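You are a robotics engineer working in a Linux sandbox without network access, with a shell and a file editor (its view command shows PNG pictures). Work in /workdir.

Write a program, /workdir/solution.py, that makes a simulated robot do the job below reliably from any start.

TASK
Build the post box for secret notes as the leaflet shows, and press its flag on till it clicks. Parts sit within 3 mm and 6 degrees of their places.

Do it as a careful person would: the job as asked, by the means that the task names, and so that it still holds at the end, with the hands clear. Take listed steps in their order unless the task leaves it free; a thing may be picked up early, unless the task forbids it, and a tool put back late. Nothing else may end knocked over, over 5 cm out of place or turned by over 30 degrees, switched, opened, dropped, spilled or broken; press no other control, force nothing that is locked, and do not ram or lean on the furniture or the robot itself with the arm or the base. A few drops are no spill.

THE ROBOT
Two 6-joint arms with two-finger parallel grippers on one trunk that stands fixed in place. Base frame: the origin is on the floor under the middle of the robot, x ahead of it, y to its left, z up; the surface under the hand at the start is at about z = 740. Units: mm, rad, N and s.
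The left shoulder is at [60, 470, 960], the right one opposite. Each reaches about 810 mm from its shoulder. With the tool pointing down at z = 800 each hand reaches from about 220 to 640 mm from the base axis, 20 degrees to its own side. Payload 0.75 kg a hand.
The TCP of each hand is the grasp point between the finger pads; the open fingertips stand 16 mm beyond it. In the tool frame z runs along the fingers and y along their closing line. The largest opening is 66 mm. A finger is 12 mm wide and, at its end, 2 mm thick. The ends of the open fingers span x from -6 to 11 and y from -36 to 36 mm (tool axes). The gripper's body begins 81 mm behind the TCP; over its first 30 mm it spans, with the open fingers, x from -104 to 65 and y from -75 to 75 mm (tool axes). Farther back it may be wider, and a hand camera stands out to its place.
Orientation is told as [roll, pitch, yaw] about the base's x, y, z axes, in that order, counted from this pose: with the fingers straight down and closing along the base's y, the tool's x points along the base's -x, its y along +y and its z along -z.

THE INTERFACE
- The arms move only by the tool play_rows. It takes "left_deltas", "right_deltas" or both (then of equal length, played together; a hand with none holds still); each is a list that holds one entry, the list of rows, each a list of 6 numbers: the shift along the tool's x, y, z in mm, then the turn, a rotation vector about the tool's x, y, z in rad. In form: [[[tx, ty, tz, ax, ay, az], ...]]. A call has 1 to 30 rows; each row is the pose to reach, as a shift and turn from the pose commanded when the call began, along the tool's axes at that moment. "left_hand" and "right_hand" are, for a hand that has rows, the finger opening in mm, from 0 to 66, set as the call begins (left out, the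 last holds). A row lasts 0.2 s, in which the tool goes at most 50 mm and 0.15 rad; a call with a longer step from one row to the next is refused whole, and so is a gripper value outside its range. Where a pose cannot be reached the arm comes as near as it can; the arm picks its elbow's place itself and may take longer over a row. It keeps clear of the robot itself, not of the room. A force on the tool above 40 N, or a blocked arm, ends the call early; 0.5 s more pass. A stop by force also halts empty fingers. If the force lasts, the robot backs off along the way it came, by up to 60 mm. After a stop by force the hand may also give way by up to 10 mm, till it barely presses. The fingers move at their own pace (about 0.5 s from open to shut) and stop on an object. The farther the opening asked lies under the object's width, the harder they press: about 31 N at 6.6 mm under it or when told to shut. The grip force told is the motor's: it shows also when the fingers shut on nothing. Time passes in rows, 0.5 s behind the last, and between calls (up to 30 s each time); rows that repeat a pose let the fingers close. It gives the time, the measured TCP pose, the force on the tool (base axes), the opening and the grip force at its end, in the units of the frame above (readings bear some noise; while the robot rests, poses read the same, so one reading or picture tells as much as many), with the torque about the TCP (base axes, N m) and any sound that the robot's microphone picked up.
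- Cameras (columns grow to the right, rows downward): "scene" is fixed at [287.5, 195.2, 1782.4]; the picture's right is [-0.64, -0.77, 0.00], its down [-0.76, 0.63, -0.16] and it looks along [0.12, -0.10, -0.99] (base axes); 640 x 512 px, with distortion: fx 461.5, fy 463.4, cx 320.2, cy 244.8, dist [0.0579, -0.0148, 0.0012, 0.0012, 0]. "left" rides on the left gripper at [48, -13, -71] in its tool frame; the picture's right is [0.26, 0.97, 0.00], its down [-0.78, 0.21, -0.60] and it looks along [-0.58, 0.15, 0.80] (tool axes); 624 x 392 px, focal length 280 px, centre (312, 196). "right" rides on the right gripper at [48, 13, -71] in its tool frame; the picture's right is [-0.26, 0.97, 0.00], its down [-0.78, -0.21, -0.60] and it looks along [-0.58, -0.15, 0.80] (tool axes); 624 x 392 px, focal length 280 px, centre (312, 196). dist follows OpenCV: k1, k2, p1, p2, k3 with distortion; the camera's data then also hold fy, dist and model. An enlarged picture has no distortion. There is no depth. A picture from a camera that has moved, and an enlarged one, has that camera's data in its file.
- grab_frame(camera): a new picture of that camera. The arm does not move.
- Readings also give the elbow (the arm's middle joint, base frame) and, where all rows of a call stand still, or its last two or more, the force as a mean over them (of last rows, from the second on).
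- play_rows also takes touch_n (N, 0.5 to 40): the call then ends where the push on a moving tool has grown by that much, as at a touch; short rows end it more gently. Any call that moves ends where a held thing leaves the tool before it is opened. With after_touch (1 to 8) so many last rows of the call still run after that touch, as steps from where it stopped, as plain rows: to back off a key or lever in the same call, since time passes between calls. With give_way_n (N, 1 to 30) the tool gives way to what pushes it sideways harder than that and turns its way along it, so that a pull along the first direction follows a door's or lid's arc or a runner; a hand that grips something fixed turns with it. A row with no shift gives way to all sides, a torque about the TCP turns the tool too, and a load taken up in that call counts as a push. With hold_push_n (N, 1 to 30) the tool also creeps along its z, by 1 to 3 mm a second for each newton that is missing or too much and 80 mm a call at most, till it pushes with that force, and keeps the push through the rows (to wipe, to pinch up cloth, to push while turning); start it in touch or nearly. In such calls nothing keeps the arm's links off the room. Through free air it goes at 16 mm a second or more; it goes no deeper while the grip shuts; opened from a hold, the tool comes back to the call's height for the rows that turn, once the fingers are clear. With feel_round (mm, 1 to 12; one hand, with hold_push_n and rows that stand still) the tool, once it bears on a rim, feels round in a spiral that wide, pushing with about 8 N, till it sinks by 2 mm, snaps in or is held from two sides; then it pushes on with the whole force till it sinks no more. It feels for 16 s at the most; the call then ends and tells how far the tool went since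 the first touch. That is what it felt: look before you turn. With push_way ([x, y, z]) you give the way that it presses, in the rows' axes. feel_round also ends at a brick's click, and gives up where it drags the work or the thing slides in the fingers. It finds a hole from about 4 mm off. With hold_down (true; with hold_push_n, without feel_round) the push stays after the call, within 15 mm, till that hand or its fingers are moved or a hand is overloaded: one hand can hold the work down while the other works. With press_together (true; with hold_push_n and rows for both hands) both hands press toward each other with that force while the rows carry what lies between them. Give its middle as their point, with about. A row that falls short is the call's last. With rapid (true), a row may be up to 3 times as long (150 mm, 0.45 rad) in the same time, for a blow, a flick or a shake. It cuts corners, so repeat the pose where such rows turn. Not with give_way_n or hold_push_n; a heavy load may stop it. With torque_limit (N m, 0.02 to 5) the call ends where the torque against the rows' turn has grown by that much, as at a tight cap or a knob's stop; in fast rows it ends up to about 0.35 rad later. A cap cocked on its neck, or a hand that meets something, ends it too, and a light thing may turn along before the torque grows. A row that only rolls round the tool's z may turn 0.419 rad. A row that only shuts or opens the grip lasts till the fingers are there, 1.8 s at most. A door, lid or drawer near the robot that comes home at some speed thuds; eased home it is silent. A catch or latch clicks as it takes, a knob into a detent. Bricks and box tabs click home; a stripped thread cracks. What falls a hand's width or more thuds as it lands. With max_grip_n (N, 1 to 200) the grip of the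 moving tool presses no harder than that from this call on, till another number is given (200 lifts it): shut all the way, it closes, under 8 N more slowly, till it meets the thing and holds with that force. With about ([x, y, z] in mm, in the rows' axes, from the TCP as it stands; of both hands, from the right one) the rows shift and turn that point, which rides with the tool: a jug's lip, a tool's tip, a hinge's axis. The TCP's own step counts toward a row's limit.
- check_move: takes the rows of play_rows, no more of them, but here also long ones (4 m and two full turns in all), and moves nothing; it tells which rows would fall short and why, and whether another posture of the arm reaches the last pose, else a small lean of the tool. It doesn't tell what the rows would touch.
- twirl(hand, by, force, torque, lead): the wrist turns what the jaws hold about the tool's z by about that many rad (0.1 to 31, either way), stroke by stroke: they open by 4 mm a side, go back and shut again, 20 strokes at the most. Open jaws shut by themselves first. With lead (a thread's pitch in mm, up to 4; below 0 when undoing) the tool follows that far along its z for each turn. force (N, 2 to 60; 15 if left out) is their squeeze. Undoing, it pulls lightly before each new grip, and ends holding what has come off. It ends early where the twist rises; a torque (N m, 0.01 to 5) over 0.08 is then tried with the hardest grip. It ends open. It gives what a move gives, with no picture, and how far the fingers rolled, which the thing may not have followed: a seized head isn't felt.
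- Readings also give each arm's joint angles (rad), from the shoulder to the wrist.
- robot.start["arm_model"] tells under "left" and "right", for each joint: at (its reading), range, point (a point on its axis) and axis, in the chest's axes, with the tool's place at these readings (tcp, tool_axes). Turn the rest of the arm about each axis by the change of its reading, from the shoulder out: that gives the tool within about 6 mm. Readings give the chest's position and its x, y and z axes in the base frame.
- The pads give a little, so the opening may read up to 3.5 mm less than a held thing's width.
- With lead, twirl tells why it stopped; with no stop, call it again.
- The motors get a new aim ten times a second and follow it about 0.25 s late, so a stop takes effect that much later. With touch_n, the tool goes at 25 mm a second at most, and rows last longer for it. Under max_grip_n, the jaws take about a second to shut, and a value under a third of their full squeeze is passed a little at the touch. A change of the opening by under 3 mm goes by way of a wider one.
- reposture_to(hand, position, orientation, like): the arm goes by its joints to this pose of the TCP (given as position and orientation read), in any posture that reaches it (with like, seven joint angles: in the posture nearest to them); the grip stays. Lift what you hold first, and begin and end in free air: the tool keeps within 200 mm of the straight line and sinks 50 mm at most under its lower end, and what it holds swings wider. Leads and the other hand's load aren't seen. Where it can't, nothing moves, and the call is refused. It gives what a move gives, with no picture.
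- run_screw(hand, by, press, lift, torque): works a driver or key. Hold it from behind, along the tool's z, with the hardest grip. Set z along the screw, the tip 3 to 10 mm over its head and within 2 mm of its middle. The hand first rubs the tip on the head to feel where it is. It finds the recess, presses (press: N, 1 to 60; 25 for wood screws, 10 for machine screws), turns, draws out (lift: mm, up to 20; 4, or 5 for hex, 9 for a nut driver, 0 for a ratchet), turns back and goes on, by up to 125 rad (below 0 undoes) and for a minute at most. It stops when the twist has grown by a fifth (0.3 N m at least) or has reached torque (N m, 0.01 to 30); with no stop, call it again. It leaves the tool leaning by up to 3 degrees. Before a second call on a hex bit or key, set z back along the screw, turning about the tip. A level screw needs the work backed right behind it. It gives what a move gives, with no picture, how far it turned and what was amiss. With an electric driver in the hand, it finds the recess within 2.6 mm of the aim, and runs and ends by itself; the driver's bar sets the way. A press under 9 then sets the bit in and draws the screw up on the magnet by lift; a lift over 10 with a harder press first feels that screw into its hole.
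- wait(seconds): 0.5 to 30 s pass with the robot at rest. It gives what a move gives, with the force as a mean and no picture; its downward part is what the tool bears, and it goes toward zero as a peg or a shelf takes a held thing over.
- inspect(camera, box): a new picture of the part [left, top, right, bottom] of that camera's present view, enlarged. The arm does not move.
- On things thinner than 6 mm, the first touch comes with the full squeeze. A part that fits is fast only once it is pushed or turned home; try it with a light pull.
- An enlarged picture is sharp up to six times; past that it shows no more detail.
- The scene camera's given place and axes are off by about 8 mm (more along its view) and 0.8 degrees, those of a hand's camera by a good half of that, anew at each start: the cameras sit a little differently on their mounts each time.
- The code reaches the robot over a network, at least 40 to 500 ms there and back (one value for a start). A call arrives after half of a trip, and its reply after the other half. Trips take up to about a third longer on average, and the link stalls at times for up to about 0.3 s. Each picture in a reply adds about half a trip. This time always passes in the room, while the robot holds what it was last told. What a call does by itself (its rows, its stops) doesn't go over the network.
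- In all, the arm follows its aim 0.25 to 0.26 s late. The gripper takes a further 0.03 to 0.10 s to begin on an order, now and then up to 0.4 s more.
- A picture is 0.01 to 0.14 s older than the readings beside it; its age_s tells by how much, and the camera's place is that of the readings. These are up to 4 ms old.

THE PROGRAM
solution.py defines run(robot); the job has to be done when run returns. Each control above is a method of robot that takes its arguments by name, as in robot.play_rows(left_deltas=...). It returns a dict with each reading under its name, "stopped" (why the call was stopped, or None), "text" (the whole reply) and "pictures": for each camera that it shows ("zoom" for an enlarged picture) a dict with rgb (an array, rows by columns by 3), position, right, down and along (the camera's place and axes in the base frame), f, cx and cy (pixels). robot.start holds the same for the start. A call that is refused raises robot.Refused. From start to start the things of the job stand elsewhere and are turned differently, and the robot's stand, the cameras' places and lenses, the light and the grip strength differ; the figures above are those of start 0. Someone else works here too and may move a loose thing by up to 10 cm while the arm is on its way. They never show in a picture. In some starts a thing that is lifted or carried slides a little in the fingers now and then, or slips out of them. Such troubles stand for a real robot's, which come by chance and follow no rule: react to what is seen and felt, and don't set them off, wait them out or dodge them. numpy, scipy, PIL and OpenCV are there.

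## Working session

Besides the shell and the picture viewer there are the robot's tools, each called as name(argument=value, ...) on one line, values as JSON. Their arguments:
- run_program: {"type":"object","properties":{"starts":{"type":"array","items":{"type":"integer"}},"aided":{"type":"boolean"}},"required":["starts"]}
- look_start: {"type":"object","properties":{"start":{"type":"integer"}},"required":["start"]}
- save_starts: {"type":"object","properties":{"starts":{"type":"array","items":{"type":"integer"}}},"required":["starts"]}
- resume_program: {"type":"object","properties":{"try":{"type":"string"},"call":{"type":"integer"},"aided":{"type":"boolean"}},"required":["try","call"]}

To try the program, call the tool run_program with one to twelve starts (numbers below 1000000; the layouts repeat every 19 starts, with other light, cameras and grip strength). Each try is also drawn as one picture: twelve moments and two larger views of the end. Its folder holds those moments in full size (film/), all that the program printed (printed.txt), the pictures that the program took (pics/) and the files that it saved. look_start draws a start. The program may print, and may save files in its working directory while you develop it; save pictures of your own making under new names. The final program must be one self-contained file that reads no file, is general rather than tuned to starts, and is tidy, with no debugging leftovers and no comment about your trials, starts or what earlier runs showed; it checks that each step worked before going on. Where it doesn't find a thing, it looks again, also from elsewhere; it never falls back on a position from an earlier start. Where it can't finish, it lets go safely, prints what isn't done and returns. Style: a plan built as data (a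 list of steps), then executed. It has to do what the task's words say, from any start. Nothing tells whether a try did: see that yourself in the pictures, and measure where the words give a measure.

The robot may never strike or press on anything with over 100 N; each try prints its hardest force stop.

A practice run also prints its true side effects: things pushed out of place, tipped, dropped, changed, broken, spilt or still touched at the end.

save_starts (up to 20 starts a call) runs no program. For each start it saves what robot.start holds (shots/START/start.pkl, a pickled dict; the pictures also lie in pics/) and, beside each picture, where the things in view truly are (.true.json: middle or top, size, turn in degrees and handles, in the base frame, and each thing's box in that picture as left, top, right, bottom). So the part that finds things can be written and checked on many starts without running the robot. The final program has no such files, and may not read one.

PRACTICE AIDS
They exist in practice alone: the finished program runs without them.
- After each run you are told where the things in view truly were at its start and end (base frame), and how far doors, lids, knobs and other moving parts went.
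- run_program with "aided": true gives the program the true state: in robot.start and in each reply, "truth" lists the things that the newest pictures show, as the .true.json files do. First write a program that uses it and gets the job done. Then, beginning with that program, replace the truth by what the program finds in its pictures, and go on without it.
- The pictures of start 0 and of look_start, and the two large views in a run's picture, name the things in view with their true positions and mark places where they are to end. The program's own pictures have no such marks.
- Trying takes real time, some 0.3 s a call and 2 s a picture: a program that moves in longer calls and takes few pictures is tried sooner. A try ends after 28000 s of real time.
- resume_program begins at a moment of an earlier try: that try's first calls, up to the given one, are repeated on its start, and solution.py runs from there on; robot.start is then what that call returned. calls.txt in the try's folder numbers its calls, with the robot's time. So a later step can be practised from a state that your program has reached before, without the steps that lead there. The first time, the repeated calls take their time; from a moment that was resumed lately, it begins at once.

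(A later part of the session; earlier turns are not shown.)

```bash
cd /workdir; sed -n 1,520p solution.py
```

```text
"""Builds the note post box: base, four posts, four walls, roof and flag.

Every part is located by fitting its edges in the pictures. One hand carries a
part while the other hand's camera watches it go in. Units: mm, rad, N, s.
"""
import contextlib
import copy
import functools
import itertools
import math
import re

import cv2
import numpy as np
from numpy.linalg import inv, norm
from scipy.ndimage import gaussian_filter, gaussian_filter1d
from scipy.optimize import least_squares
from scipy.sparse import coo_matrix
from scipy.sparse.csgraph import dijkstra
from scipy.spatial import KDTree
from scipy.spatial.transform import Rotation

TABLE = 740.0
UP = np.array([0.0, 0.0, 1.0])
DOWNWARD = np.diag([-1.0, 1.0, -1.0])  # tool axes at orientation [0, 0, 0]
QUARTER = np.pi / 2


class Trouble(Exception):
    """A step did not work out."""


# ---------------------------------------------------------------- geometry

def unit(v):
    v = np.asarray(v, float)
    return v / np.maximum(norm(v, axis=-1, keepdims=True), 1e-12)


def skew(v):
    return np.array([[0, -v[2], v[1]], [v[2], 0, -v[0]], [-v[1], v[0], 0.0]])


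def turn(vector):
    """The rotation matrix of a rotation vector."""
    angle = max(float(np.sqrt(np.dot(vector, vector))), 1e-12)
    k = skew(np.asarray(vector) / angle)
    return np.eye(3) + np.sin(angle) * k + (1 - np.cos(angle)) * k @ k


def rotvec(rotation):
    axis = np.array([rotation[2, 1] - rotation[1, 2], rotation[0, 2] - rotation[2, 0], rotation[1, 0] - rotation[0, 1]])
    sine, cosine = math.sqrt(axis @ axis) / 2, (rotation.trace() - 1) / 2
    if cosine < -0.9:
        return Rotation.from_matrix(rotation).as_rotvec()
    return axis * (math.atan2(sine, cosine) / max(2 * sine, 1e-12))


def spin(angle):
    c, s = math.cos(angle), math.sin(angle)
    return np.array([[c, -s, 0], [s, c, 0], [0, 0, 1.0]])


def pitch(angle):
    c, s = math.cos(angle), math.sin(angle)
    return np.array([[c, 0, s], [0, 1.0, 0], [-s, 0, c]])


def pose(position=(0, 0, 0), rotation=np.eye(3)):
    result = np.eye(4)
    result[:3, :3], result[:3, 3] = rotation, position
    return result


def upright(x, y, yaw, z=TABLE):
    return pose((x, y, z), spin(yaw))


def yaw_of(frame):
    return np.arctan2(frame[1, 0] - frame[0, 1], frame[0, 0] + frame[1, 1])


def place_of(frame):
    return np.r_[frame[:2, 3], yaw_of(frame)]


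def tilt_of(frame):
    return np.arccos(np.clip(frame[2, 2], -1, 1))


def wrap(angle, period=2 * np.pi):
    return (angle + period / 2) % period - period / 2


def apply(frame, points):
    return np.asarray(points, float) @ frame[:3, :3].T + frame[:3, 3]


def shifted(frame, offset):
    return pose(frame[:3, 3] + offset, frame[:3, :3])


def nudged(frame, twist):
    """The frame moved by a shift and a turn about its own origin, in base axes."""
    return pose(frame[:3, 3] + twist[:3], turn(twist[3:]) @ frame[:3, :3])


def difference(frame, other):
    """The twist that takes the other frame to this one."""
    return np.r_[frame[:3, 3] - other[:3, 3], rotvec(frame[:3, :3] @ other[:3, :3].T)]


def line(start, end, step=25.0):
    """Frames along the straight way from start to end, without the start."""
    twist = difference(end, start)
    count = int(max(norm(twist[:3]), 300 * norm(twist[3:])) / step) + 1
    return [nudged(start, twist * (i + 1) / count) for i in range(count)]


def about(point, vector):
    """A turn about a point."""
    rotation = turn(vector)
    return pose(point - rotation @ point, rotation)


def rectangle(half_x, half_y, x=0.0, y=0.0):
    return [(x - half_x, y - half_y), (x + half_x, y - half_y),
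            (x + half_x, y + half_y), (x - half_x, y + half_y)]


def grid(*axes):
    return np.array(list(itertools.product(*axes)), float)


# ---------------------------------------------------------------- the parts

# Dull is what white and yellow become in deep shade; painted is red, blue or yellow.
WOOD, RED, BLUE, YELLOW, WHITE, GREEN, DULL, PAINTED = range(8)
ON_EDGE = np.array([[0, 0, 1.0], [1, 0, 0], [0, 1, 0]])  # stands a drawn outline up in the y-z plane


class Shape:
    """Sample points on a part's edges, and the boxes that fill it."""

    def __init__(self, colour):
        self.colour = colour
        self.samples, self.boxes = [], []

    def edge(self, start, end, face_a, face_b, radius=0.0, colour=None):
        """An edge between two faces; with no faces, one flank of a cylinder."""
        start, end = np.array(start, float), np.array(end, float)
        length = norm(end - start)
        margin = min(1.5 / length, 0.35)
        for share in np.linspace(margin, 1 - margin, int(np.clip(length / 3, 2, 20))):
            self.samples.append(np.r_[start + (end - start) * share, (end - start) / length, face_a, face_b,
                                      radius, self.colour if colour is None else colour])

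    def prism(self, outline, low, high, radius=0.0, axes=np.eye(3), ends=(-1, 1), sides=True):
        """The edges, rounded by radius, of an outline drawn up from low to high."""
        corners = np.c_[np.array(outline, float), np.zeros(len(outline))]
        along = unit(np.roll(corners, -1, 0) - corners)
        outward = np.cross(along, UP)
        for i, j in zip(range(len(corners)), np.roll(range(len(corners)), -1)):
            edges = [(corners[i] + UP * z, corners[j] + UP * z, UP * end, outward[i])
                     for end, z in ((-1, low), (1, high)) if end in ends]
            if sides and np.cross(along[i], along[j])[2] > 0:
                edges.append((corners[j] + UP * low, corners[j] + UP * high, outward[i], outward[j]))
            for edge in edges:
                self.edge(*(np.array(edge) @ axes.T), radius)

    def cylinder(self, size, low, high, radius, ends=(-1, 1), colour=None):
        colour = self.colour if colour is None else colour
        count = 28 if size > 5 else 12
        for end in ends:
            for i in range(count):
                out = turn(UP * 2 * np.pi * i / count)[:, 0]
                self.samples.append(np.r_[out * size + UP * (high if end > 0 else low), np.cross(UP, out),
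                                          UP * end, out, radius, colour])
        for flank in (-size, size):
            self.edge(UP * low, UP * high, 0 * UP, 0 * UP, flank, colour)
        for x, y in ((0.92, 0.38), (0.71, 0.71), (0.38, 0.92)):
            self.box((-x * size, -y * size, low), (x * size, y * size, high))

    def box(self, low, high):
        self.boxes.append((low, high))

    def finish(self):
        table = np.array(self.samples)
        self.points, self.tangents, self.face_a, self.face_b = (table[:, i:i + 3] for i in (0, 3, 6, 9))
        self.radii, self.colours = table[:, 12], table[:, 13].astype(int)
        self.boxes = np.array(self.boxes, float).reshape(-1, 2, 3)
        low, high = self.points.min(0), self.points.max(0)
        self.corners = grid(*zip(low, high))
        self.middle, self.radius = (low + high) / 2, norm(high - low) / 2
        self.sparse = self.points[np.unique(np.round(self.points / 7), axis=0, return_index=True)[1]]
        return self

    def outline(self, eye):
        """The edge points as seen from the eye: place, whether it shows, whether
        it is a silhouette, and the direction away from the part."""
        sight = unit(eye - self.points)
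        a, b = (self.face_a * sight).sum(1), (self.face_b * sight).sum(1)
        flank = ~self.face_a.any(1)
        bisector = self.face_a + self.face_b
        away = unit(np.cross(self.tangents, sight))
        away *= np.sign(np.where(flank, self.radii, (away * bisector).sum(1)))[:, None]
        silhouette = flank | (a * b < 0)
        core = self.points - bisector * (self.radii / (1 + (self.face_a * self.face_b).sum(1)))[:, None]
        points = core + np.abs(self.radii)[:, None] * np.where(silhouette[:, None], away, unit(bisector))
        shows = (flank | (np.maximum(a, b) > 0.08)) & ~self.hides(points, eye, -0.45)
        return points, shows, silhouette, away

    def hides(self, points, eye, margin):
        """Which of the points this shape covers from the eye."""
        rays = (eye - points)[:, None]
        rays = np.where(np.abs(rays) < 1e-9, 1e-9, rays)
        near = (self.boxes[:, 0] - margin - points[:, None]) / rays
        far = (self.boxes[:, 1] + margin - points[:, None]) / rays
        enter, leave = np.minimum(near, far).max(2), np.maximum(near, far).min(2)
        return ((enter < leave) & (leave * norm(rays, axis=2) > 1.5) & (leave < 1)).any(1)

    def distance(self, points):
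        """How far each point is from the solid."""
        beyond = np.maximum(self.boxes[:, 0] - points[:, None], points[:, None] - self.boxes[:, 1])
        return norm(np.maximum(beyond, 0), axis=2).min(1)


# Each part's origin is the middle of its underside.
BASE_TOP, SOCKET_FLOOR, SOCKET_PLACE, SOCKET_HALF = 20.0, 6.0, 42.0, 10.3
POST_HEIGHT, WALL_HEIGHT, PLUG_HEIGHT, KNOB_TOP, PEG_TOP = 90.0, 75.0, 6.0, 41.0, 50.0
PENNANT_OUTLINE = [(2, 38.9), (26, 47.6), (2, 56.3)]
RACK_SEATS = [pose((x, 0, 6)) for x in (-57, -19, 19, 57)]


def base_shape():
    shape = Shape(WOOD)
    shape.prism(rectangle(62, 62), 0, BASE_TOP)
    inner, outer = SOCKET_PLACE - SOCKET_HALF, SOCKET_PLACE + SOCKET_HALF
    for x, y in rectangle(SOCKET_PLACE, SOCKET_PLACE):
        shape.prism(rectangle(SOCKET_HALF, SOCKET_HALF, x, y)[::-1], SOCKET_FLOOR, BASE_TOP, ends=(1,), sides=False)
    for low, high in ((-62, -outer), (-inner, inner), (outer, 62)):
        shape.box((low, -62, 0), (high, 62, BASE_TOP))
        shape.box((-62, low, 0), (62, high, BASE_TOP))
    return shape.finish()


def post_shape():
    """A post with its grooves facing +x and +y."""
    shape, g = Shape(WOOD), 2.3
    shape.prism([(-10, -10), (10, -10), (10, -g), (5, -g), (5, g), (10, g), (10, 10), (g, 10), (g, 5), (-g, 5),
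                 (-g, 10), (-10, 10)], 0, POST_HEIGHT, 0.9)
    for low, high in (((-10, -10), (10, -g)), ((-10, -10), (-g, 10)), ((-10, -10), (5, 5)), ((g, g), (10, 10))):
        shape.box((*low, 0), (*high, POST_HEIGHT))
    return shape.finish()


def wall_shape(colour):
    """A wall in the y-z plane."""
    shape, w, h, c = Shape(colour), 36.5, WALL_HEIGHT, 3.0
    shape.prism([(c - w, 0), (w - c, 0), (w, c), (w, h - c), (w - c, h), (c - w, h), (-w, h - c), (-w, c)],
                -2, 2, 0.2, ON_EDGE, sides=False)
    shape.box((-2, -w, c), (2, w, h - c))
    shape.box((-2, c - w, 0), (2, w - c, h))
    return shape.finish()


def rack_shape():
    shape = Shape(WHITE)
    shape.prism(rectangle(75, 48), 0, 18)
    shape.box((-75, -48, 0), (75, 48, 18))
    return shape.finish()


def roof_shape():
    shape, a, b = Shape(RED), 39.0, 31.0
    shape.prism(rectangle(58, 58), PLUG_HEIGHT, PLUG_HEIGHT + 4, 0.8)
    shape.box((-58, -58, PLUG_HEIGHT), (58, 58, PLUG_HEIGHT + 4))
    for half, top in ((45, 14), (32, 18), (18, 22)):
        shape.box((-half, -half, PLUG_HEIGHT), (half, half, top))
    shape.box((-a, -b, 0), (a, b, PLUG_HEIGHT))
    shape.box((-b, -a, 0), (b, a, PLUG_HEIGHT))
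    shape.cylinder(11, 24, KNOB_TOP, 0.8, colour=WOOD)
    shape.cylinder(3, KNOB_TOP, PEG_TOP, 1.0, ends=(1,), colour=WOOD)
    return shape.finish()


def flag_shape():
    """The flag with its pennant toward +y."""
    shape = Shape(DULL)
    shape.cylinder(9, 0, 16, 0.8)
    shape.cylinder(2, 16, 58, 0, ends=())
    shape.prism(PENNANT_OUTLINE, -0.4, 0.4, 0, ON_EDGE, sides=False)
    shape.box((-0.5, 0, 44), (0.5, 14, 52))
    return shape.finish()


def block_shape(boxes):
    """A shape that only takes up room."""
    shape = Shape(DULL)
    shape.boxes = np.array(boxes, float)
    shape.points = shape.sparse = shape.corners = np.vstack([grid(*zip(low, high)) for low, high in shape.boxes])
    shape.middle = shape.points.mean(0)
    shape.radius = norm(shape.points - shape.middle, axis=1).max()
    return shape


@functools.cache
def hand_shape(opening):
    """The boxes that hold the gripper, in tool axes."""
    boxes = [((-28, -77, -111), (28, 77, -72)), ((25, -30, -98), (68, 30, -60)),
             ((-106, -30, -150), (-25, 30, -84)), ((-36, -40, -240), (36, 40, -111))]
    for low, high, back, front, thick in (
            (12, 17, -4, 7.5, 3.5), (7, 12, -6, 9, 6), (-3, 7, -9, 12, 10), (-15, -3, -12, 15, 15),
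            (-30, -15, -17, 19, 21), (-42, -30, -23, 24, 27), (-81, -42, -28, 28, 34)):
        boxes += [((back, opening / 2, low), (front, opening / 2 + thick, high)),
                  ((back, -opening / 2 - thick, low), (front, -opening / 2, high))]
    return block_shape(boxes)


SHAPES = {"base": base_shape(), "post": post_shape(), "rack": rack_shape(), "roof": roof_shape(),
          "flag": flag_shape(), "red wall": wall_shape(RED), "blue wall": wall_shape(BLUE),
          "yellow wall": wall_shape(YELLOW), "wall": wall_shape(PAINTED)}


class Body:
    """Something with a pose in the base frame: a part or a camera."""

    def __init__(self, kind, frame, shape=None):
        self.kind, self.frame = kind, frame
        self.shape = shape or SHAPES.get(kind)
        self.holder, self.seat = None, None  # the base or rack that it sits in, and its pose on that
        self.seen, self.home = False, False  # home: it has been seen to sit right in the box

    @property
    def position(self):
        return self.frame[:3, 3]

    @property
    def middle(self):
        return apply(self.frame, self.shape.middle)

    @property
    def corners(self):
        return apply(self.frame, self.shape.corners)

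    @property
    def fallen(self):
        """Whether a part that nothing holds doesn't stand upright on the table."""
        return tilt_of(self.frame) > 0.1 or self.position[2] > TABLE + 4.5

    def overlaps(self, others):
        """Whether it would take up the same room as one of the others."""
        core = apply(self.frame, self.shape.middle + 0.6 * (self.shape.sparse - self.shape.middle))
        return any((other.shape.distance(apply(inv(other.frame), core)) == 0).mean() > 0.25 for other in others)

    def hides(self, points, eye, margin):
        back = inv(self.frame)
        return self.shape.hides(apply(back, points), apply(back, eye), margin)


class Poses:
    """The frames that some bodies have now, to go back to."""

    def __init__(self, *bodies):
        self.frames = {body: body.frame for body in bodies}

    def restore(self):
        for body, frame in self.frames.items():
            body.frame = frame


PLATFORM = Body("platform", np.eye(4), block_shape([((-200, -700, TABLE), (195, 700, TABLE + 95))]))

# ---------------------------------------------------------------- seeing

def chroma(rgb):
    logs = np.log(rgb + 8.0)
    return logs[..., 0] - logs[..., 1], logs[..., 2] - logs[..., 1]


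def colour_cast(rgb):
    """How a camera tints its pictures, judged by the green table."""
    a, b = chroma(rgb.astype(np.float32))
    table = (a < -0.07) & (b < -0.05) & (a + b < -0.2) & (rgb[..., 1] > 60)
    if table.mean() < 0.03:
        return np.array([0.01, -0.06])
    return np.array([np.median(a[table]) + 0.22, np.median(b[table]) + 0.15])


class View:
    """A picture without distortion, and the camera that took it."""

    def __init__(self, picture, camera, cast):
        self.camera, self.f = camera, picture["f"]
        self.centre = np.array([picture["cx"], picture["cy"]]) - 0.5
        self.rgb = picture["rgb"].astype(np.float32)
        self.size = np.array(self.rgb.shape[1::-1])
        smooth = cv2.GaussianBlur(self.rgb, (0, 0), 0.8)
        a, b = chroma(smooth)
        a, b, light = a - cast[0], b - cast[1], smooth.max(2)
        hue, strength = np.degrees(np.arctan2(-b, a)), np.hypot(a, b)
        robot = (light < 24) | ((light < 62) & (strength < 0.27))
        glare = smooth[..., :2].min(2) > 243
        wood = ((hue > 28) & (hue < 108) & (strength > 0.14) & ~robot) | glare
        red = (np.abs(hue) < 28) & (strength > 0.3) & ~robot
        blue = (hue > -165) & (hue < -60) & (strength > 0.15) & ~robot
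        yellow = (hue > 66) & (hue < 112) & (strength > 0.42) & ~robot
        green = ((hue > 112) | (hue < -165)) & (strength > 0.12) & ~robot
        white = (strength < 0.2) & (light > 62)
        self.yellowness = np.clip((-b - np.abs(a - 0.2) / 2 - 0.25) / 0.4, 0, 1)
        self.masks = np.array([wood, red, blue, yellow, white, green, ~(red | blue | green), red | blue | yellow])
        thick = cv2.morphologyEx(robot.astype(np.uint8), cv2.MORPH_OPEN, np.ones((5, 5), np.uint8))
        self.robot = cv2.dilate(thick, np.ones((7, 7), np.uint8)) > 0
        self.covered = np.array([self.robot & (colour != DULL) for colour in range(len(self.masks))])
        self.edge_maps = {}

    def project(self, points):
        local = apply(inv(self.camera.frame), points)
        return local[..., :2] / np.maximum(local[..., 2:], 1.0) * self.f + self.centre

    def ray(self, pixels):
        flat = (np.asarray(pixels, float) - self.centre) / self.f
        return unit(np.concatenate([flat, np.ones_like(flat[..., :1])], -1)) @ self.camera.frame[:3, :3].T

    def at_height(self, pixels, z):
        ray = self.ray(pixels)
        return self.camera.position + ray * (z - self.camera.position[2]) / np.minimum(ray[..., 2:], -1e-3)

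    def scale(self, point):
        """Pixels to the millimetre at a point."""
        return self.f / max(apply(inv(self.camera.frame), point)[2], 1.0)

    def inside(self, pixels, margin=3):
        return ((pixels > margin) & (pixels < self.size - 1 - margin)).all(-1)

    def index(self, pixels):
        whole = np.clip(np.round(pixels), 0, self.size - 1).astype(int)
        return whole[..., 1], whole[..., 0]

    def sample(self, pixels):
        pixels = pixels.astype(np.float32)
        return cv2.remap(self.rgb, pixels[..., 0], pixels[..., 1], cv2.INTER_LINEAR, borderMode=cv2.BORDER_REPLICATE)

    def edge_map(self, colour, step):
        """For eight directions, how much each spot of the picture shrunk by step
        looks like an edge beside this colour."""
        if (colour, step) not in self.edge_maps:
            def shrink(image):
                return cv2.resize(image.astype(np.float32), None, fx=1 / step, fy=1 / step,
                                  interpolation=cv2.INTER_AREA)
            logs = cv2.GaussianBlur(np.log(shrink(self.rgb) + 25), (0, 0), 1.1)
            gx, gy = cv2.Sobel(logs, -1, 1, 0) / 8, cv2.Sobel(logs, -1, 0, 1) / 8
            near = cv2.dilate(shrink(self.masks[colour]), np.ones((3, 3), np.uint8))
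            unknown = shrink(self.covered[colour]) > 0.5
            maps = []
            for angle in np.arange(8) * np.pi / 8:
                c, s = np.cos(angle), np.sin(angle)
                across, along = norm(gx * c + gy * s, axis=2), norm(gy * c - gx * s, axis=2)
                maps.append(np.where(unknown, 0.3, near * (0.15 + 0.85 * np.clip((across - along) / 0.07, 0, 1))))
            self.edge_maps[colour, step] = np.array(maps, np.float32)
        return self.edge_maps[colour, step]


class Contour:
    """The edge points of a body that should show in a view."""

    def __init__(self, view, body, others=(), frame=None):
        frame = body.frame if frame is None else frame
        shape, eye = body.shape, view.camera.position
        points, shows, silhouette, away = shape.outline(apply(inv(frame), eye))
        world = apply(frame, points)
        for other in others:
            if other is not body and shows.any():
                shows[shows] = ~other.hides(world[shows], eye, 0.3)
        pixels = view.project(world)
        along = view.project(apply(frame, points + 0.1 * shape.tangents)) - pixels
        shows &= norm(along, axis=1) > 0.02 * view.scale(world.mean(0))
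        normals = unit(along[:, ::-1] * (1, -1))
        normals *= np.where(((view.project(apply(frame, points + 0.1 * away)) - pixels) * normals).sum(1) < 0,
                            -1, 1)[:, None]
        self.points, self.pixels, self.normals = points[shows], pixels[shows], normals[shows]
        self.silhouette, self.colours = silhouette[shows], shape.colours[shows]
        hands = [other.hides(world[shows], eye, 5) for other in others if other.kind == "hand"]
        self.doubtful = np.any(hands, 0) if hands else np.ones(shows.sum(), bool)  # the robot may be in front
        self.directions = np.round(np.arctan2(self.normals[:, 1], self.normals[:, 0]) * 8 / np.pi).astype(int) % 8


class Match:
    """Where the picture's edges lie beside a body's contour, within reach pixels."""

    def __init__(self, view, body, others, reach, shift=(0, 0)):
        self.view, self.body = view, body
        contour = Contour(view, body, others)
        contour.pixels = contour.pixels + shift
        dark = view.covered[(contour.colours, *view.index(contour.pixels))]
        free = view.inside(contour.pixels) & ~(dark & contour.doubtful)
        pixels, normals = contour.pixels[free], contour.normals[free]
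        offsets, found = self.search(pixels, normals, contour.colours[free], contour.silhouette[free],
                                     contour.doubtful[free], reach)
        self.expected, self.all = int((found | ~dark[free]).sum()), len(dark)
        self.points, self.normals = contour.points[free][found], normals[found]
        self.targets = (pixels + offsets[:, None] * normals)[found]
        self.offsets, self.scale = offsets[found], view.scale(body.middle)

    def search(self, pixels, normals, colours, silhouette, doubtful, reach):
        view, rows = self.view, np.arange(len(pixels))
        if not len(pixels):
            return np.zeros(0), np.zeros(0, bool)
        steps = np.arange(-np.ceil(reach) - 4, np.ceil(reach) + 4.1, 0.5)
        line = pixels[:, None] + steps[None, :, None] * normals[:, None]
        along = (normals[:, ::-1] * (1, -1))[:, None]
        profile = sum(view.sample(line + k * along) for k in (-1.5, -0.5, 0.5, 1.5)) / 4
        slope = 2 * norm(gaussian_filter1d(profile, 1.6, axis=1, order=1), axis=2)
        contrast = slope / (gaussian_filter1d(profile.mean(2), 2.5, axis=1) + 25)
        spots = colours[:, None], *view.index(line)
        own = view.masks[spots]
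        inner = np.roll(own, 3, 1) | np.roll(own, 5, 1)
        outer = np.roll(own, -3, 1) | np.roll(own, -5, 1)
        peak = (slope >= np.roll(slope, 1, 1)) & (slope > np.roll(slope, -1, 1)) & (np.abs(steps) <= reach)
        peak &= (inner | (outer & ~silhouette[:, None])) & (contrast > 0.022)
```

```bash
cd /workdir; sed -n 520,1020p solution.py
```

```text
        peak &= (inner | (outer & ~silhouette[:, None])) & (contrast > 0.022)
        peak &= ~(view.covered[spots] & doubtful[:, None])
        merit = peak * np.minimum(contrast, 0.25) ** 0.7 * np.exp(-(steps / reach) ** 2)
        best = np.clip(merit.argmax(1), 1, len(steps) - 2)
        a, b, c = slope[rows, best - 1], slope[rows, best], slope[rows, best + 1]
        fraction = np.clip(0.5 * (a - c) / np.minimum(a - 2 * b + c, -1e-9), -0.5, 0.5)
        return steps[best] + 0.5 * fraction, merit[rows, best] > 0

    @property
    def agreeing(self):
        return int((np.abs(self.offsets) < 0.7 + 0.15 * self.scale).sum())


class Prior:
    """What is known of a body's pose beforehand: in the base frame, or on an anchor body.
    The spreads of shift and turn hold at a pivot, a frame on the body, and along its axes."""

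    def __init__(self, body, shift, twist, anchor=None, frame=None, pivot=np.eye(4)):
        self.body, self.anchor, self.pivot = body, anchor, pivot
        self.frame = body.frame if frame is None else frame
        self.spread = np.r_[np.ones(3) * shift, np.ones(3) * twist]


class Fit:
    """Moves the bodies and cameras that have priors till the bodies' edges lie on the pictures' edges.
    Groups of bodies are first sought, each as a whole, up to search mm from their places."""

    def __init__(self, views, bodies, priors, others=(), reaches=(6, 4, 3, 2, 2), groups=(), search=0.0):
        self.free = list(dict.fromkeys(prior.body for prior in priors))
        others = list(dict.fromkeys([*bodies, *others]))
        if search:
            self.matches = []
            for view, group in itertools.product(views, groups):
                contours = [Contour(view, body, others) for body in group]
                shift, merit = slide(view, contours, search * view.scale(group[0].middle))
                if merit > 0.08:
                    self.matches += [Match(view, body, others, 6, shift) for body in group]
            for softness in (500, 60, 20):
                self.step(priors, softness)
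        for reach in reaches:
            self.matches = [Match(view, body, others, reach) for view in views for body in bodies]
            for _ in range(2):
                self.step(priors, reach)
        self.matches = [Match(view, body, others, 3) for view in views for body in bodies]

    def columns(self, body):
        start = 6 * self.free.index(body)
        return slice(start, start + 6)

    def uncertainty(self, body):
        return np.sqrt(self.covariance.diagonal()[self.columns(body)])

    def step(self, priors, reach):
        size = 6 * len(self.free)
        blocks, errors = [], []
        for match in self.matches:
            view, body = match.view, match.body
            world = apply(body.frame, match.points)
            local = apply(inv(view.camera.frame), world)
            error = ((view.project(world) - match.targets) * match.normals).sum(1)
            slope = np.c_[match.normals, -(match.normals * local[:, :2]).sum(1) / local[:, 2]]
            slope = (slope * view.f / local[:, 2:]) @ view.camera.frame[:3, :3].T
            block = np.zeros((len(error), size))
            for mover, sign in ((body, 1), (view.camera, -1)):
                if mover in self.free:
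                    block[:, self.columns(mover)] = sign * np.c_[slope, np.cross(world - mover.position, slope)]
            noise = 0.5 + 0.15 * match.scale
            weight = 1 / noise / np.sqrt(1 + (error / max(0.3 * reach, 0.4 * noise)) ** 2) ** 1.5
            blocks.append(block * weight[:, None])
            errors.append(error * weight)
        for prior in priors:
            wanted = (prior.anchor.frame @ prior.frame if prior.anchor else prior.frame) @ prior.pivot
            weight = np.kron(np.eye(2), wanted[:3, :3].T) / prior.spread[:, None]
            block = np.zeros((6, size))
            for mover, sign in ((prior.body, 1), (prior.anchor, -1)):
                if mover in self.free:
                    carry = np.eye(6)
                    carry[:3, 3:] = -skew(wanted[:3, 3] - mover.position)
                    block[:, self.columns(mover)] = sign * weight @ carry
            blocks.append(block)
            errors.append(weight @ difference(prior.body.frame @ prior.pivot, wanted))
        system = np.vstack(blocks)
        self.covariance = inv(system.T @ system)
        change = -self.covariance @ system.T @ np.concatenate(errors)
        for body in self.free:
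            body.frame = nudged(body.frame, change[self.columns(body)])

    def support(self, bodies=None, view=None):
        """The share of the expected edge points that the pictures bear out."""
        chosen = [m for m in self.matches if (bodies is None or m.body in bodies) and view in (None, m.view)]
        return sum(m.agreeing for m in chosen) / (sum(m.expected for m in chosen) + 8)

    @property
    def evidence(self):
        """Like the support, but edges in the dark or beyond the picture are only partly excused."""
        expected, everything = sum(m.expected for m in self.matches), sum(m.all for m in self.matches)
        return sum(m.agreeing for m in self.matches) / (max(expected, 0.8 * everything) + 8)


def slide(view, contours, reach):
    """The shift in pixels, up to reach, that lays contours best on the picture's edges, and its merit."""
    step = int(np.clip(round(reach / 22), 1, 4))
    span = int(reach / step) + 1
    total, count = np.zeros((2 * span + 1, 2 * span + 1), np.float32), 0
    for contour in contours:
        spots = np.round((contour.pixels + 0.5) / step - 0.5).astype(int)
        for (x, y), direction, colour in zip(spots, contour.directions, contour.colours):
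            layer = view.edge_map(colour, step)[direction]
            left, top = max(x - span, 0), max(y - span, 0)
            right, bottom = min(x + span + 1, layer.shape[1]), min(y + span + 1, layer.shape[0])
            if left < right and top < bottom:
                total[top - y + span:bottom - y + span, left - x + span:right - x + span] += \
                    layer[top:bottom, left:right] - 0.3
                count += 1
    offsets = np.arange(-span, span + 1)
    total = total / max(count, 20) - 0.04 * (offsets[:, None] ** 2 + offsets ** 2) / span ** 2
    y, x = np.unravel_index(total.argmax(), total.shape)
    return np.array([offsets[x], offsets[y]]) * step, float(total[y, x])


def edge_merits(view, body, others, frames):
    """How well a body's contour would lie on a picture's edges at each of many frames near its own."""
    contour, step = Contour(view, body, others), int(np.clip(round(0.7 * view.scale(body.middle)), 1, 4))
    pixels = view.project(contour.points @ frames[:, :3, :3].transpose(0, 2, 1) + frames[:, None, :3, 3])
    total, inside = np.zeros(len(frames)), view.inside(pixels)
    rows, columns = view.index((pixels + 0.5) / step - 0.5)
    for i, (colour, direction) in enumerate(zip(contour.colours, contour.directions)):
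        layer = view.edge_map(colour, step)[direction]
        total += inside[:, i] * (layer[np.minimum(rows[:, i], layer.shape[0] - 1),
                                       np.minimum(columns[:, i], layer.shape[1] - 1)] - 0.3)
    return total / max(len(contour.points), 20)


def aim_camera(view, bodies, others, reach, rolls=(0.0,), ranges=(0.0,)):
    """Turns the view's camera so that the bodies fall on their pictures, up to reach mm away."""
    camera, first = view.camera, view.camera.frame
    middle = np.mean([body.middle for body in bodies], 0)
    sight, best = middle - camera.position, None
    for roll, farther in itertools.product(rolls, ranges):
        camera.frame = nudged(first, np.r_[-sight * farther, unit(sight) * roll])
        shift, merit = slide(view, [Contour(view, body, others) for body in bodies], reach * view.scale(middle))
        if best is None or merit > best[0]:
            seen = view.ray(view.project(middle) + shift)
            best = merit, nudged(camera.frame, np.r_[0, 0, 0, np.cross(seen, unit(middle - camera.position))])
    camera.frame = best[1]


def picture_frame(picture):
    axes = np.array([picture["right"], picture["down"], picture["along"]]).T
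    return pose(picture["position"], Rotation.from_matrix(axes).as_matrix())


class Eye:
    """A camera. Its mount is its frame on what carries it."""

    def __init__(self, robot, name):
        self.robot, self.name, self.given = robot, name, robot.start["pictures"][name]
        self.mount, self.cast = picture_frame(self.given), colour_cast(self.given["rgb"])

    @property
    def camera(self):
        return self.mount

    def picture(self, points, margin):
        """A view of the points, enlarged till a margin in mm is left round them."""
        local = apply(inv(self.camera), points)
        depth, f = np.maximum(local[:, 2:], 20.0), self.given["f"]
        flat, size = local[:, :2] / depth, np.array(self.given["rgb"].shape[1::-1])
        bulge = 1 + self.given.get("dist", [0])[0] * np.minimum((flat ** 2).sum(1, keepdims=True), 1)
        pixels, border = flat * bulge * f + (self.given["cx"], self.given["cy"]), margin * f / depth
        low, high = np.clip((pixels - border).min(0), 0, size), np.clip((pixels + border).max(0), 0, size)
        span = size * np.clip(((high - low) / size).max(), 1 / 6, 0.99)
        corner = np.clip((low + high - span) / 2, 0, size - span)
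        reply = self.robot.inspect(camera=self.name, box=[int(round(v)) for v in (*corner, *(corner + span))])
        return View(reply["pictures"]["zoom"], Body("camera", self.camera), self.cast)

# ---------------------------------------------------------------- the arms

UPPER_ARM, ELBOW_BEND, FOREARM, HAND = 305.85, 0.196, 300.0, 199.75
REACH = 596.0  # how far the wrist may go from the shoulder
OPEN = 66


class Arm(Eye):
    """One arm. Its frames are true ones: the readings corrected by the calibration."""

    def __init__(self, robot, name):
        super().__init__(robot, name)
        start, model = robot.start, robot.start["arm_model"][name]
        self.side = 1 if name == "left" else -1
        self.signs = np.array([-self.side, 1, 1, -self.side, 1, -self.side])
        self.shoulder = np.add(model["point"][1], start["chest position"])
        self.limits = np.delete(np.array(model["range"]), 2, 0) + (0.08, -0.08)
        self.offsets = np.zeros(6)
        self.read(start)
        self.mount = self.given_mount = inv(self.tool) @ self.mount
        self.sag = np.array([0, 22, 11, 0, 0, 0]) / 1000  # how far each joint rests from its command
        self.play_of = np.array([5, 14, 9, 2.5, 2, 4]) / 1000  # and how far friction holds it back
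        self.partner, self.command, self.clicked = None, None, False
        self.opening, self.load, self.grip, self.grasp = OPEN, None, None, None
        self.seen_mount = self.mount  # the camera's mount as the last close look showed it

    # kinematics

    def forward(self, q):
        upper, fore = q[1] + ELBOW_BEND, q[1] + q[2]
        out = UPPER_ARM * math.sin(upper) + FOREARM * math.sin(fore)
        wrist = self.shoulder + (out * math.cos(q[0]), out * math.sin(q[0]),
                                 UPPER_ARM * math.cos(upper) + FOREARM * math.cos(fore))
        rotation = spin(q[0]) @ pitch(fore) @ spin(q[3]) @ pitch(q[4]) @ spin(q[5])
        return pose(wrist + HAND * rotation[:, 2], rotation)

    def wrist(self, frame):
        """Where the wrist is from the shoulder."""
        return frame[:3, 3] - HAND * frame[:3, 2] - self.shoulder

    def inverse(self, frame):
        x, y, z = self.wrist(frame)
        out, far = math.hypot(x, y), min(math.sqrt(x * x + y * y + z * z), UPPER_ARM + FOREARM - 0.5)
        upper = math.atan2(out, z) - math.acos((UPPER_ARM ** 2 + far ** 2 - FOREARM ** 2) / (2 * UPPER_ARM * far))
        fore = math.atan2(out - UPPER_ARM * math.sin(upper), z - UPPER_ARM * math.cos(upper))
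        waist = math.atan2(y, x)
        r = (spin(waist) @ pitch(fore)).T @ frame[:3, :3]
        return np.array([waist, upper - ELBOW_BEND, fore - upper + ELBOW_BEND, math.atan2(r[1, 2], r[0, 2]),
                         math.acos(min(r[2, 2], 1)), math.atan2(r[2, 1], -r[2, 0])])

    def reaches(self, frame, margin=0.0):
        if not 230 < norm(self.wrist(frame)) < REACH - margin:
            return False
        q = self.inverse(frame) - self.offsets
        spare = np.minimum(q - self.limits[:, 0], self.limits[:, 1] - q)
        return spare.min() > margin / 100 and q[4] > 0.3 and abs(q[3]) < 1.7

    def read(self, reply):
        """Takes in a reply; the joint readings are refined by the finer position reading."""
        q = np.delete(reply[self.name + "_joint angles"], 2) * self.signs
        place = self.forward(q)[:3, 3]
        slopes = np.array([self.forward(q + step)[:3, 3] - place for step in np.eye(6) * 1e-4]).T * 1e4
        gain = slopes.T @ inv(slopes @ slopes.T + np.eye(3) * 200 ** 2 / 4)
        self.q = q + gain @ (reply[self.name + "_position"] - place)
        self.width = reply[self.name + "_gripper_width"]
        self.force = np.array(reply[self.name + "_contact_force"])

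    @property
    def tool(self):
        return self.forward(self.q + self.offsets)

    @property
    def camera(self):
        return self.tool @ self.mount

    # motion

    def took(self, reply):
        """Takes in a reply, for both arms."""
        self.clicked |= bool(re.search("heard.*(snap|click)", reply["text"]))
        lost = None
        for arm in (self, self.partner):
            arm.read(reply)
            if reply["stopped"] or "out of reach" in reply["text"]:
                arm.command = None
            if arm.load:
                arm.load.frame = arm.tool @ arm.grip
                if arm.width < 0.35 * arm.grasp.width:
                    lost, arm.load.seen, arm.load = arm.load, False, None
        if lost:
            raise Trouble(f"the {lost.kind} slipped out of the fingers")

    def anchor(self):
        """Makes the commanded pose known, if it isn't, hardly moving the arm."""
        if self.command is not None:
            return
        self.aim, self.ways, self.trim = self.q, np.zeros(6), np.zeros(6)
        command = self.forward(self.q - self.sag)
        self.took(self.robot.reposture_to(
            hand=self.name, position=command[:3, 3].tolist(), like=np.insert(self.q * self.signs, 2, 0).tolist(),
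            orientation=Rotation.from_matrix(command[:3, :3] @ DOWNWARD).as_euler("xyz").tolist()))
        self.command = command

    def commands(self, frames):
        """The poses to command so that the joints, which trail behind by their friction, run through the frames."""
        result, last = [], self.command
        for frame in frames:
            goal = self.inverse(frame) - self.offsets
            self.ways = np.clip(self.ways + (goal - self.aim) / 0.004, -1, 1)
            self.aim = goal
            command = self.forward(goal - self.sag + self.ways * self.play_of + self.trim)
            result += line(last, command, 44)
            last = command
        return result

    def play(self, commands, opening=None):
        """Plays commanded poses."""
        options = {}
        if opening is not None:
            self.opening = options[self.name + "_hand"] = opening
        while commands:
            self.anchor()
            commands = line(self.command, commands[0], 44) + commands[1:]
            rows, commands = [inv(self.command) @ command for command in commands[:30]], commands[30:]
            options[self.name + "_deltas"] = [[[*map(float, row[:3, 3]), *map(float, rotvec(row[:3, :3]))]
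                                               for row in rows]]
            reply = self.robot.play_rows(**options)
            self.command = self.command @ rows[-1]
            self.took(reply)
            if reply["stopped"]:
                raise Trouble(reply["stopped"])

    def follow(self, frames, free=True, opening=None):
        """Runs through true frames. In free air it learns how far the joints trail."""
        self.anchor()
        if free:
            self.aim, self.ways, self.trim = self.q, np.zeros(6), np.zeros(6)
        before = self.q
        self.play(self.commands(frames), opening)
        if free:
            error = np.clip(self.q - self.aim, -0.015, 0.015)
            self.sag = self.sag + error * np.where(np.abs(self.q - before) > 0.1, 0.5, 0.25)
            self.play_of = np.clip(self.play_of - 0.15 * error * self.ways, 0, 0.025)

    def move(self, frame, step=25.0, opening=None):
        self.follow(line(self.tool, frame, step), opening=opening)

    def settle(self, frame, tolerance, tip=(0, 0, 0), tries=2):
        """Corrects till a point on the tool is within tolerance (mm along x, y, z) of where the frame puts it."""
        for _ in range(tries):
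            if (np.abs(apply(self.tool, tip) - apply(frame, tip)) < tolerance).all():
                break
            self.follow([frame])

    def plumb(self, rise, step):
        """Goes on straight up or down from the last aim, keeping the trim."""
        aim = self.forward(self.aim + self.offsets)
        self.follow(line(aim, shifted(aim, UP * rise), step), free=False)

    def sink(self, frame, tip, step=0.35):
        """Goes down to the frame slowly, and so evenly. The wrist, whose joints stick least, is trimmed
        so that a point on the tool comes over, and turns like, its place in that frame."""
        tip, q = pose(tip), self.q + self.offsets
        slopes = np.array([difference(self.forward(q + step) @ tip, self.tool @ tip) for step in np.eye(6)[3:] * 1e-4])
        error = difference(frame @ tip, self.tool @ tip)
        change = np.linalg.solve(slopes.T[[0, 1, 5]] * 1e4, error[[0, 1, 5]])
        self.trim[3:] = np.clip(self.trim[3:] + change * (0.7, 0.5, 0.7), -0.035, 0.035)
        self.plumb(min(error[2], -0.7), step)

    def fingers(self, opening):
        self.anchor()
        self.play([self.command] * 4, opening)

    # seeing

    def viewpoint(self, target, distance, azimuth, elevation, above=0.26):
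        """The tool frame at which the camera sees the target over the fingertips, looking toward azimuth."""
        axes = spin(azimuth) @ pitch(elevation + above) @ np.array([[0, 0, 1.0], [-1, 0, 0], [0, -1, 0]])
        eye = target - distance * (spin(azimuth) @ pitch(elevation))[:, 0]
        return pose(eye, axes) @ inv(self.mount)

    def body(self, frame=None):
        return Body("hand", self.tool if frame is None else frame, hand_shape(round(self.width)))

    # travel

    def lowest(self, frame):
        points = apply(frame, hand_shape(self.opening).points)
        if self.load:
            points = np.vstack([points, apply(frame @ self.grip, self.load.shape.corners)])
        return points[:, 2].min()

    def raised(self, frame, floor):
        """The frame lifted till hand and load clear the floor, and drawn in till the arm reaches it."""
        frame = shifted(frame, UP * max(floor - self.lowest(frame), 0))
        wrist = self.wrist(frame)
        out, most = norm(wrist[:2]), math.sqrt(max((REACH - 4) ** 2 - wrist[2] ** 2, 1))
        return shifted(frame, wrist * (1, 1, 0) * (np.clip(out, min(220, most), most) / out - 1))

    def route(self, goal, floor):
        """Up over the floor, across, and down to the goal; slowly with a load."""
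        start, end, pace = self.raised(self.tool, floor), self.raised(goal, floor), 0.3 if self.load else 1.0
        q_start, q_end = self.inverse(start), self.inverse(end)
        count = int(max(norm(end[:3, 3] - start[:3, 3]) / 35, np.abs(q_end - q_start)[3:].max() / 0.11) / pace) + 1
        across = []
        for share in np.arange(1, count + 1) / count:
            frame = self.forward(q_start + share * (q_end - q_start))
            wrist = self.wrist(start) + share * (self.wrist(end) - self.wrist(start))
            across.append(self.raised(shifted(frame, wrist - self.wrist(frame)), floor))
        return line(self.tool, start, 25 * pace) + across + line(end, goal, 20 * pace)


class Sighting:
    """Where a hand's camera stood in one picture of a thing that rests on the table."""

    def __init__(self, arm, body, fit, view):
        self.arm, self.body, self.q = arm, body, arm.q.copy()
        self.assumed, self.camera = body.frame, view.camera.frame
        columns = fit.columns(view.camera)
        slack = np.diag([0.6, 0.6, 0.6, 0.003, 0.003, 0.003]) ** 2
        self.weight = np.linalg.cholesky(inv(4 * fit.covariance[columns, columns] + slack)).T


def calibrate(arms, sightings):
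    """Finds the joints' offsets, the cameras' mounts and the sighted things' places. Gives each sighting's misfit."""
    bodies = list(dict.fromkeys(sighting.body for sighting in sightings))
    first = [place_of(body.frame) for body in bodies]
    arm_spread = np.r_[0.02, 0.02, 0.02, 0.05, 0.05, 0.05, 6.0, 6.0, 6.0, 0.006, 0.006, 0.006]
    spread = np.concatenate([arm_spread] * len(arms) + [(15.0, 15.0, 0.1)] * len(bodies))

    def misfits(scaled):
        values = scaled * spread
        for arm, own in zip(arms, values[:12 * len(arms)].reshape(-1, 12)):
            arm.offsets, arm.mount = own[:6], nudged(arm.given_mount, own[6:])
        for body, place, change in zip(bodies, first, values[12 * len(arms):].reshape(-1, 3)):
            body.frame = upright(*(place + change))
        return np.array([s.weight @ difference(
            s.assumed @ inv(s.body.frame) @ s.arm.forward(s.q + s.arm.offsets) @ s.arm.mount, s.camera)
            for s in sightings])

    solution = least_squares(lambda scaled: np.r_[misfits(scaled).ravel(), scaled], np.zeros(len(spread)),
                             loss="soft_l1", f_scale=2.0, max_nfev=25)
    return norm(misfits(solution.x), axis=1)


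def clearance(frame, opening, bodies):
    """How near a hand at this frame comes to the table and the bodies."""
    hand, back = hand_shape(opening), inv(frame)
    corners = apply(frame, hand.points)
    gaps = [corners[:, 2].min() - TABLE]
    for body in bodies:
        if hand.distance(apply(back, body.middle[None]))[0] < body.shape.radius + 30:
            gaps.append(hand.distance(apply(back @ body.frame, body.shape.sparse)).min())
            gaps.append(body.shape.distance(apply(inv(body.frame), corners)).min())
    return min(gaps)

# ---------------------------------------------------------------- where parts go and how they are held

WALLS = ("yellow wall", "blue wall", "red wall")
FOUR_WAYS = [pose(rotation=spin(k * QUARTER)) for k in range(4)]
POST_TOP = SOCKET_FLOOR + POST_HEIGHT
ROOF_SEAT = pose((0, 0, POST_TOP - PLUG_HEIGHT))
WALL_SEAT = pose((-SOCKET_PLACE, 0, BASE_TOP))

# The seats on the base, whose front is its -x side. Each is a list of the poses that are equally good.
SEATS = {
    "post": [[way @ pose((-SOCKET_PLACE, -SOCKET_PLACE, SOCKET_FLOOR))] for way in FOUR_WAYS],
    "yellow wall": [[FOUR_WAYS[2] @ WALL_SEAT @ way for way in FOUR_WAYS[::2]]],
    "blue wall": [[side @ WALL_SEAT @ way for way in FOUR_WAYS[::2]] for side in FOUR_WAYS[1::2]],
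    "red wall": [[WALL_SEAT]],
    "roof": [[ROOF_SEAT @ way for way in FOUR_WAYS]],
    "flag": [[ROOF_SEAT @ pose((0, 0, KNOB_TOP + 1), spin(-QUARTER))]]}
# How far a part sinks from where it first enters its seat.
DEPTH = {"post": BASE_TOP - SOCKET_FLOOR, "roof": PLUG_HEIGHT, "flag": PEG_TOP - KNOB_TOP - 1,
         **dict.fromkeys(WALLS, POST_TOP - BASE_TOP)}
FOOT = {"post": (10, 10), "roof": (39, 39), "flag": (3, 3), **dict.fromkeys(WALLS, (2, 33))}  # half of what enters
HOVER = 22.0  # the slow descent begins this far above the entry
HANDY, OUT_OF_REACH = 1.5, 6.0  # costs: up to the first all is easy, from the second on it can't be done
STANDOFF = 70.0  # the hand looks at a part from this far before it grips


class Grasp:
    """A way to hold a part: the tool's frame on it, the opening before and while it holds, and a cost.
    The pads pinch the place with a spot that lies bite mm beyond the TCP."""

    def __init__(self, place, bite, azimuth, tilt, opening, width, cost=0.0):
        self.pinch = pose(place, spin(azimuth) @ pitch(-tilt) @ DOWNWARD)
        self.frame = self.pinch @ pose((0, 0, -bite))
        self.opening, self.width = opening, width
        self.cost = cost + (2.2 * (tilt - 0.1)) ** 2 * (1 if tilt > 0 else 2)

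    def at(self, frame):
        """This grasp with the tool's frame on the part as it was measured."""
        result = copy.copy(self)
        result.frame = frame
        return result

    def through(self, seat):
        """This grasp of a seated part as a grasp of the base."""
        result = copy.copy(self)
        result.pinch, result.frame, result.cost = seat @ self.pinch, seat @ self.frame, self.cost + 0.3
        return result


def grasps_of(kind):
    tilts = np.arange(-3, 6) * 0.17
    if kind == "post":
        return [Grasp((0, 0, height), 0, k * QUARTER, tilt, 36, 20, 0.2 * (height > 70))
                for height in (62, 76) for k in range(4) for tilt in tilts]
    if kind in WALLS:
        base = upright(0, 0, 0)
        posts = [Body("post", base @ seat) for seat, in SEATS["post"]]
        grasps = [Grasp((0, y, WALL_HEIGHT - down), 2, side * QUARTER, tilt, 18, 4, abs(y) / 25 + (14 - down) / 8)
                  for y in (0, -7, 7, -14, 14) for down in (14, 9) for side in (-1, 1) for tilt in tilts]
        return [grasp for grasp in grasps if clearance(base @ WALL_SEAT @ grasp.frame, grasp.opening, posts) > 4.5]
    if kind == "roof":
        return [Grasp((0, 0, KNOB_TOP - 7), 7, k * np.pi / 8, tilt, 40, 22) for k in range(16) for tilt in tilts[2:]]
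    if kind == "flag":
        return [Grasp((0, 0, height), 10, k * np.pi / 8, tilt, 34, 18, (height - 11.5) / 10)
                for height in (11.5, 13.5) for k in range(16) for tilt in tilts[2:]]
    rim = (62 + SOCKET_PLACE + SOCKET_HALF) / 2
    return [Grasp(spin(k * QUARTER) @ (rim, along + 1.5 * side, BASE_TOP - 4), 12, (k + side) * QUARTER, tilt, 20, 10)
            for k in range(4) for along in (-SOCKET_PLACE, SOCKET_PLACE) for side in (-1, 1) for tilt in tilts[2:6]]
```

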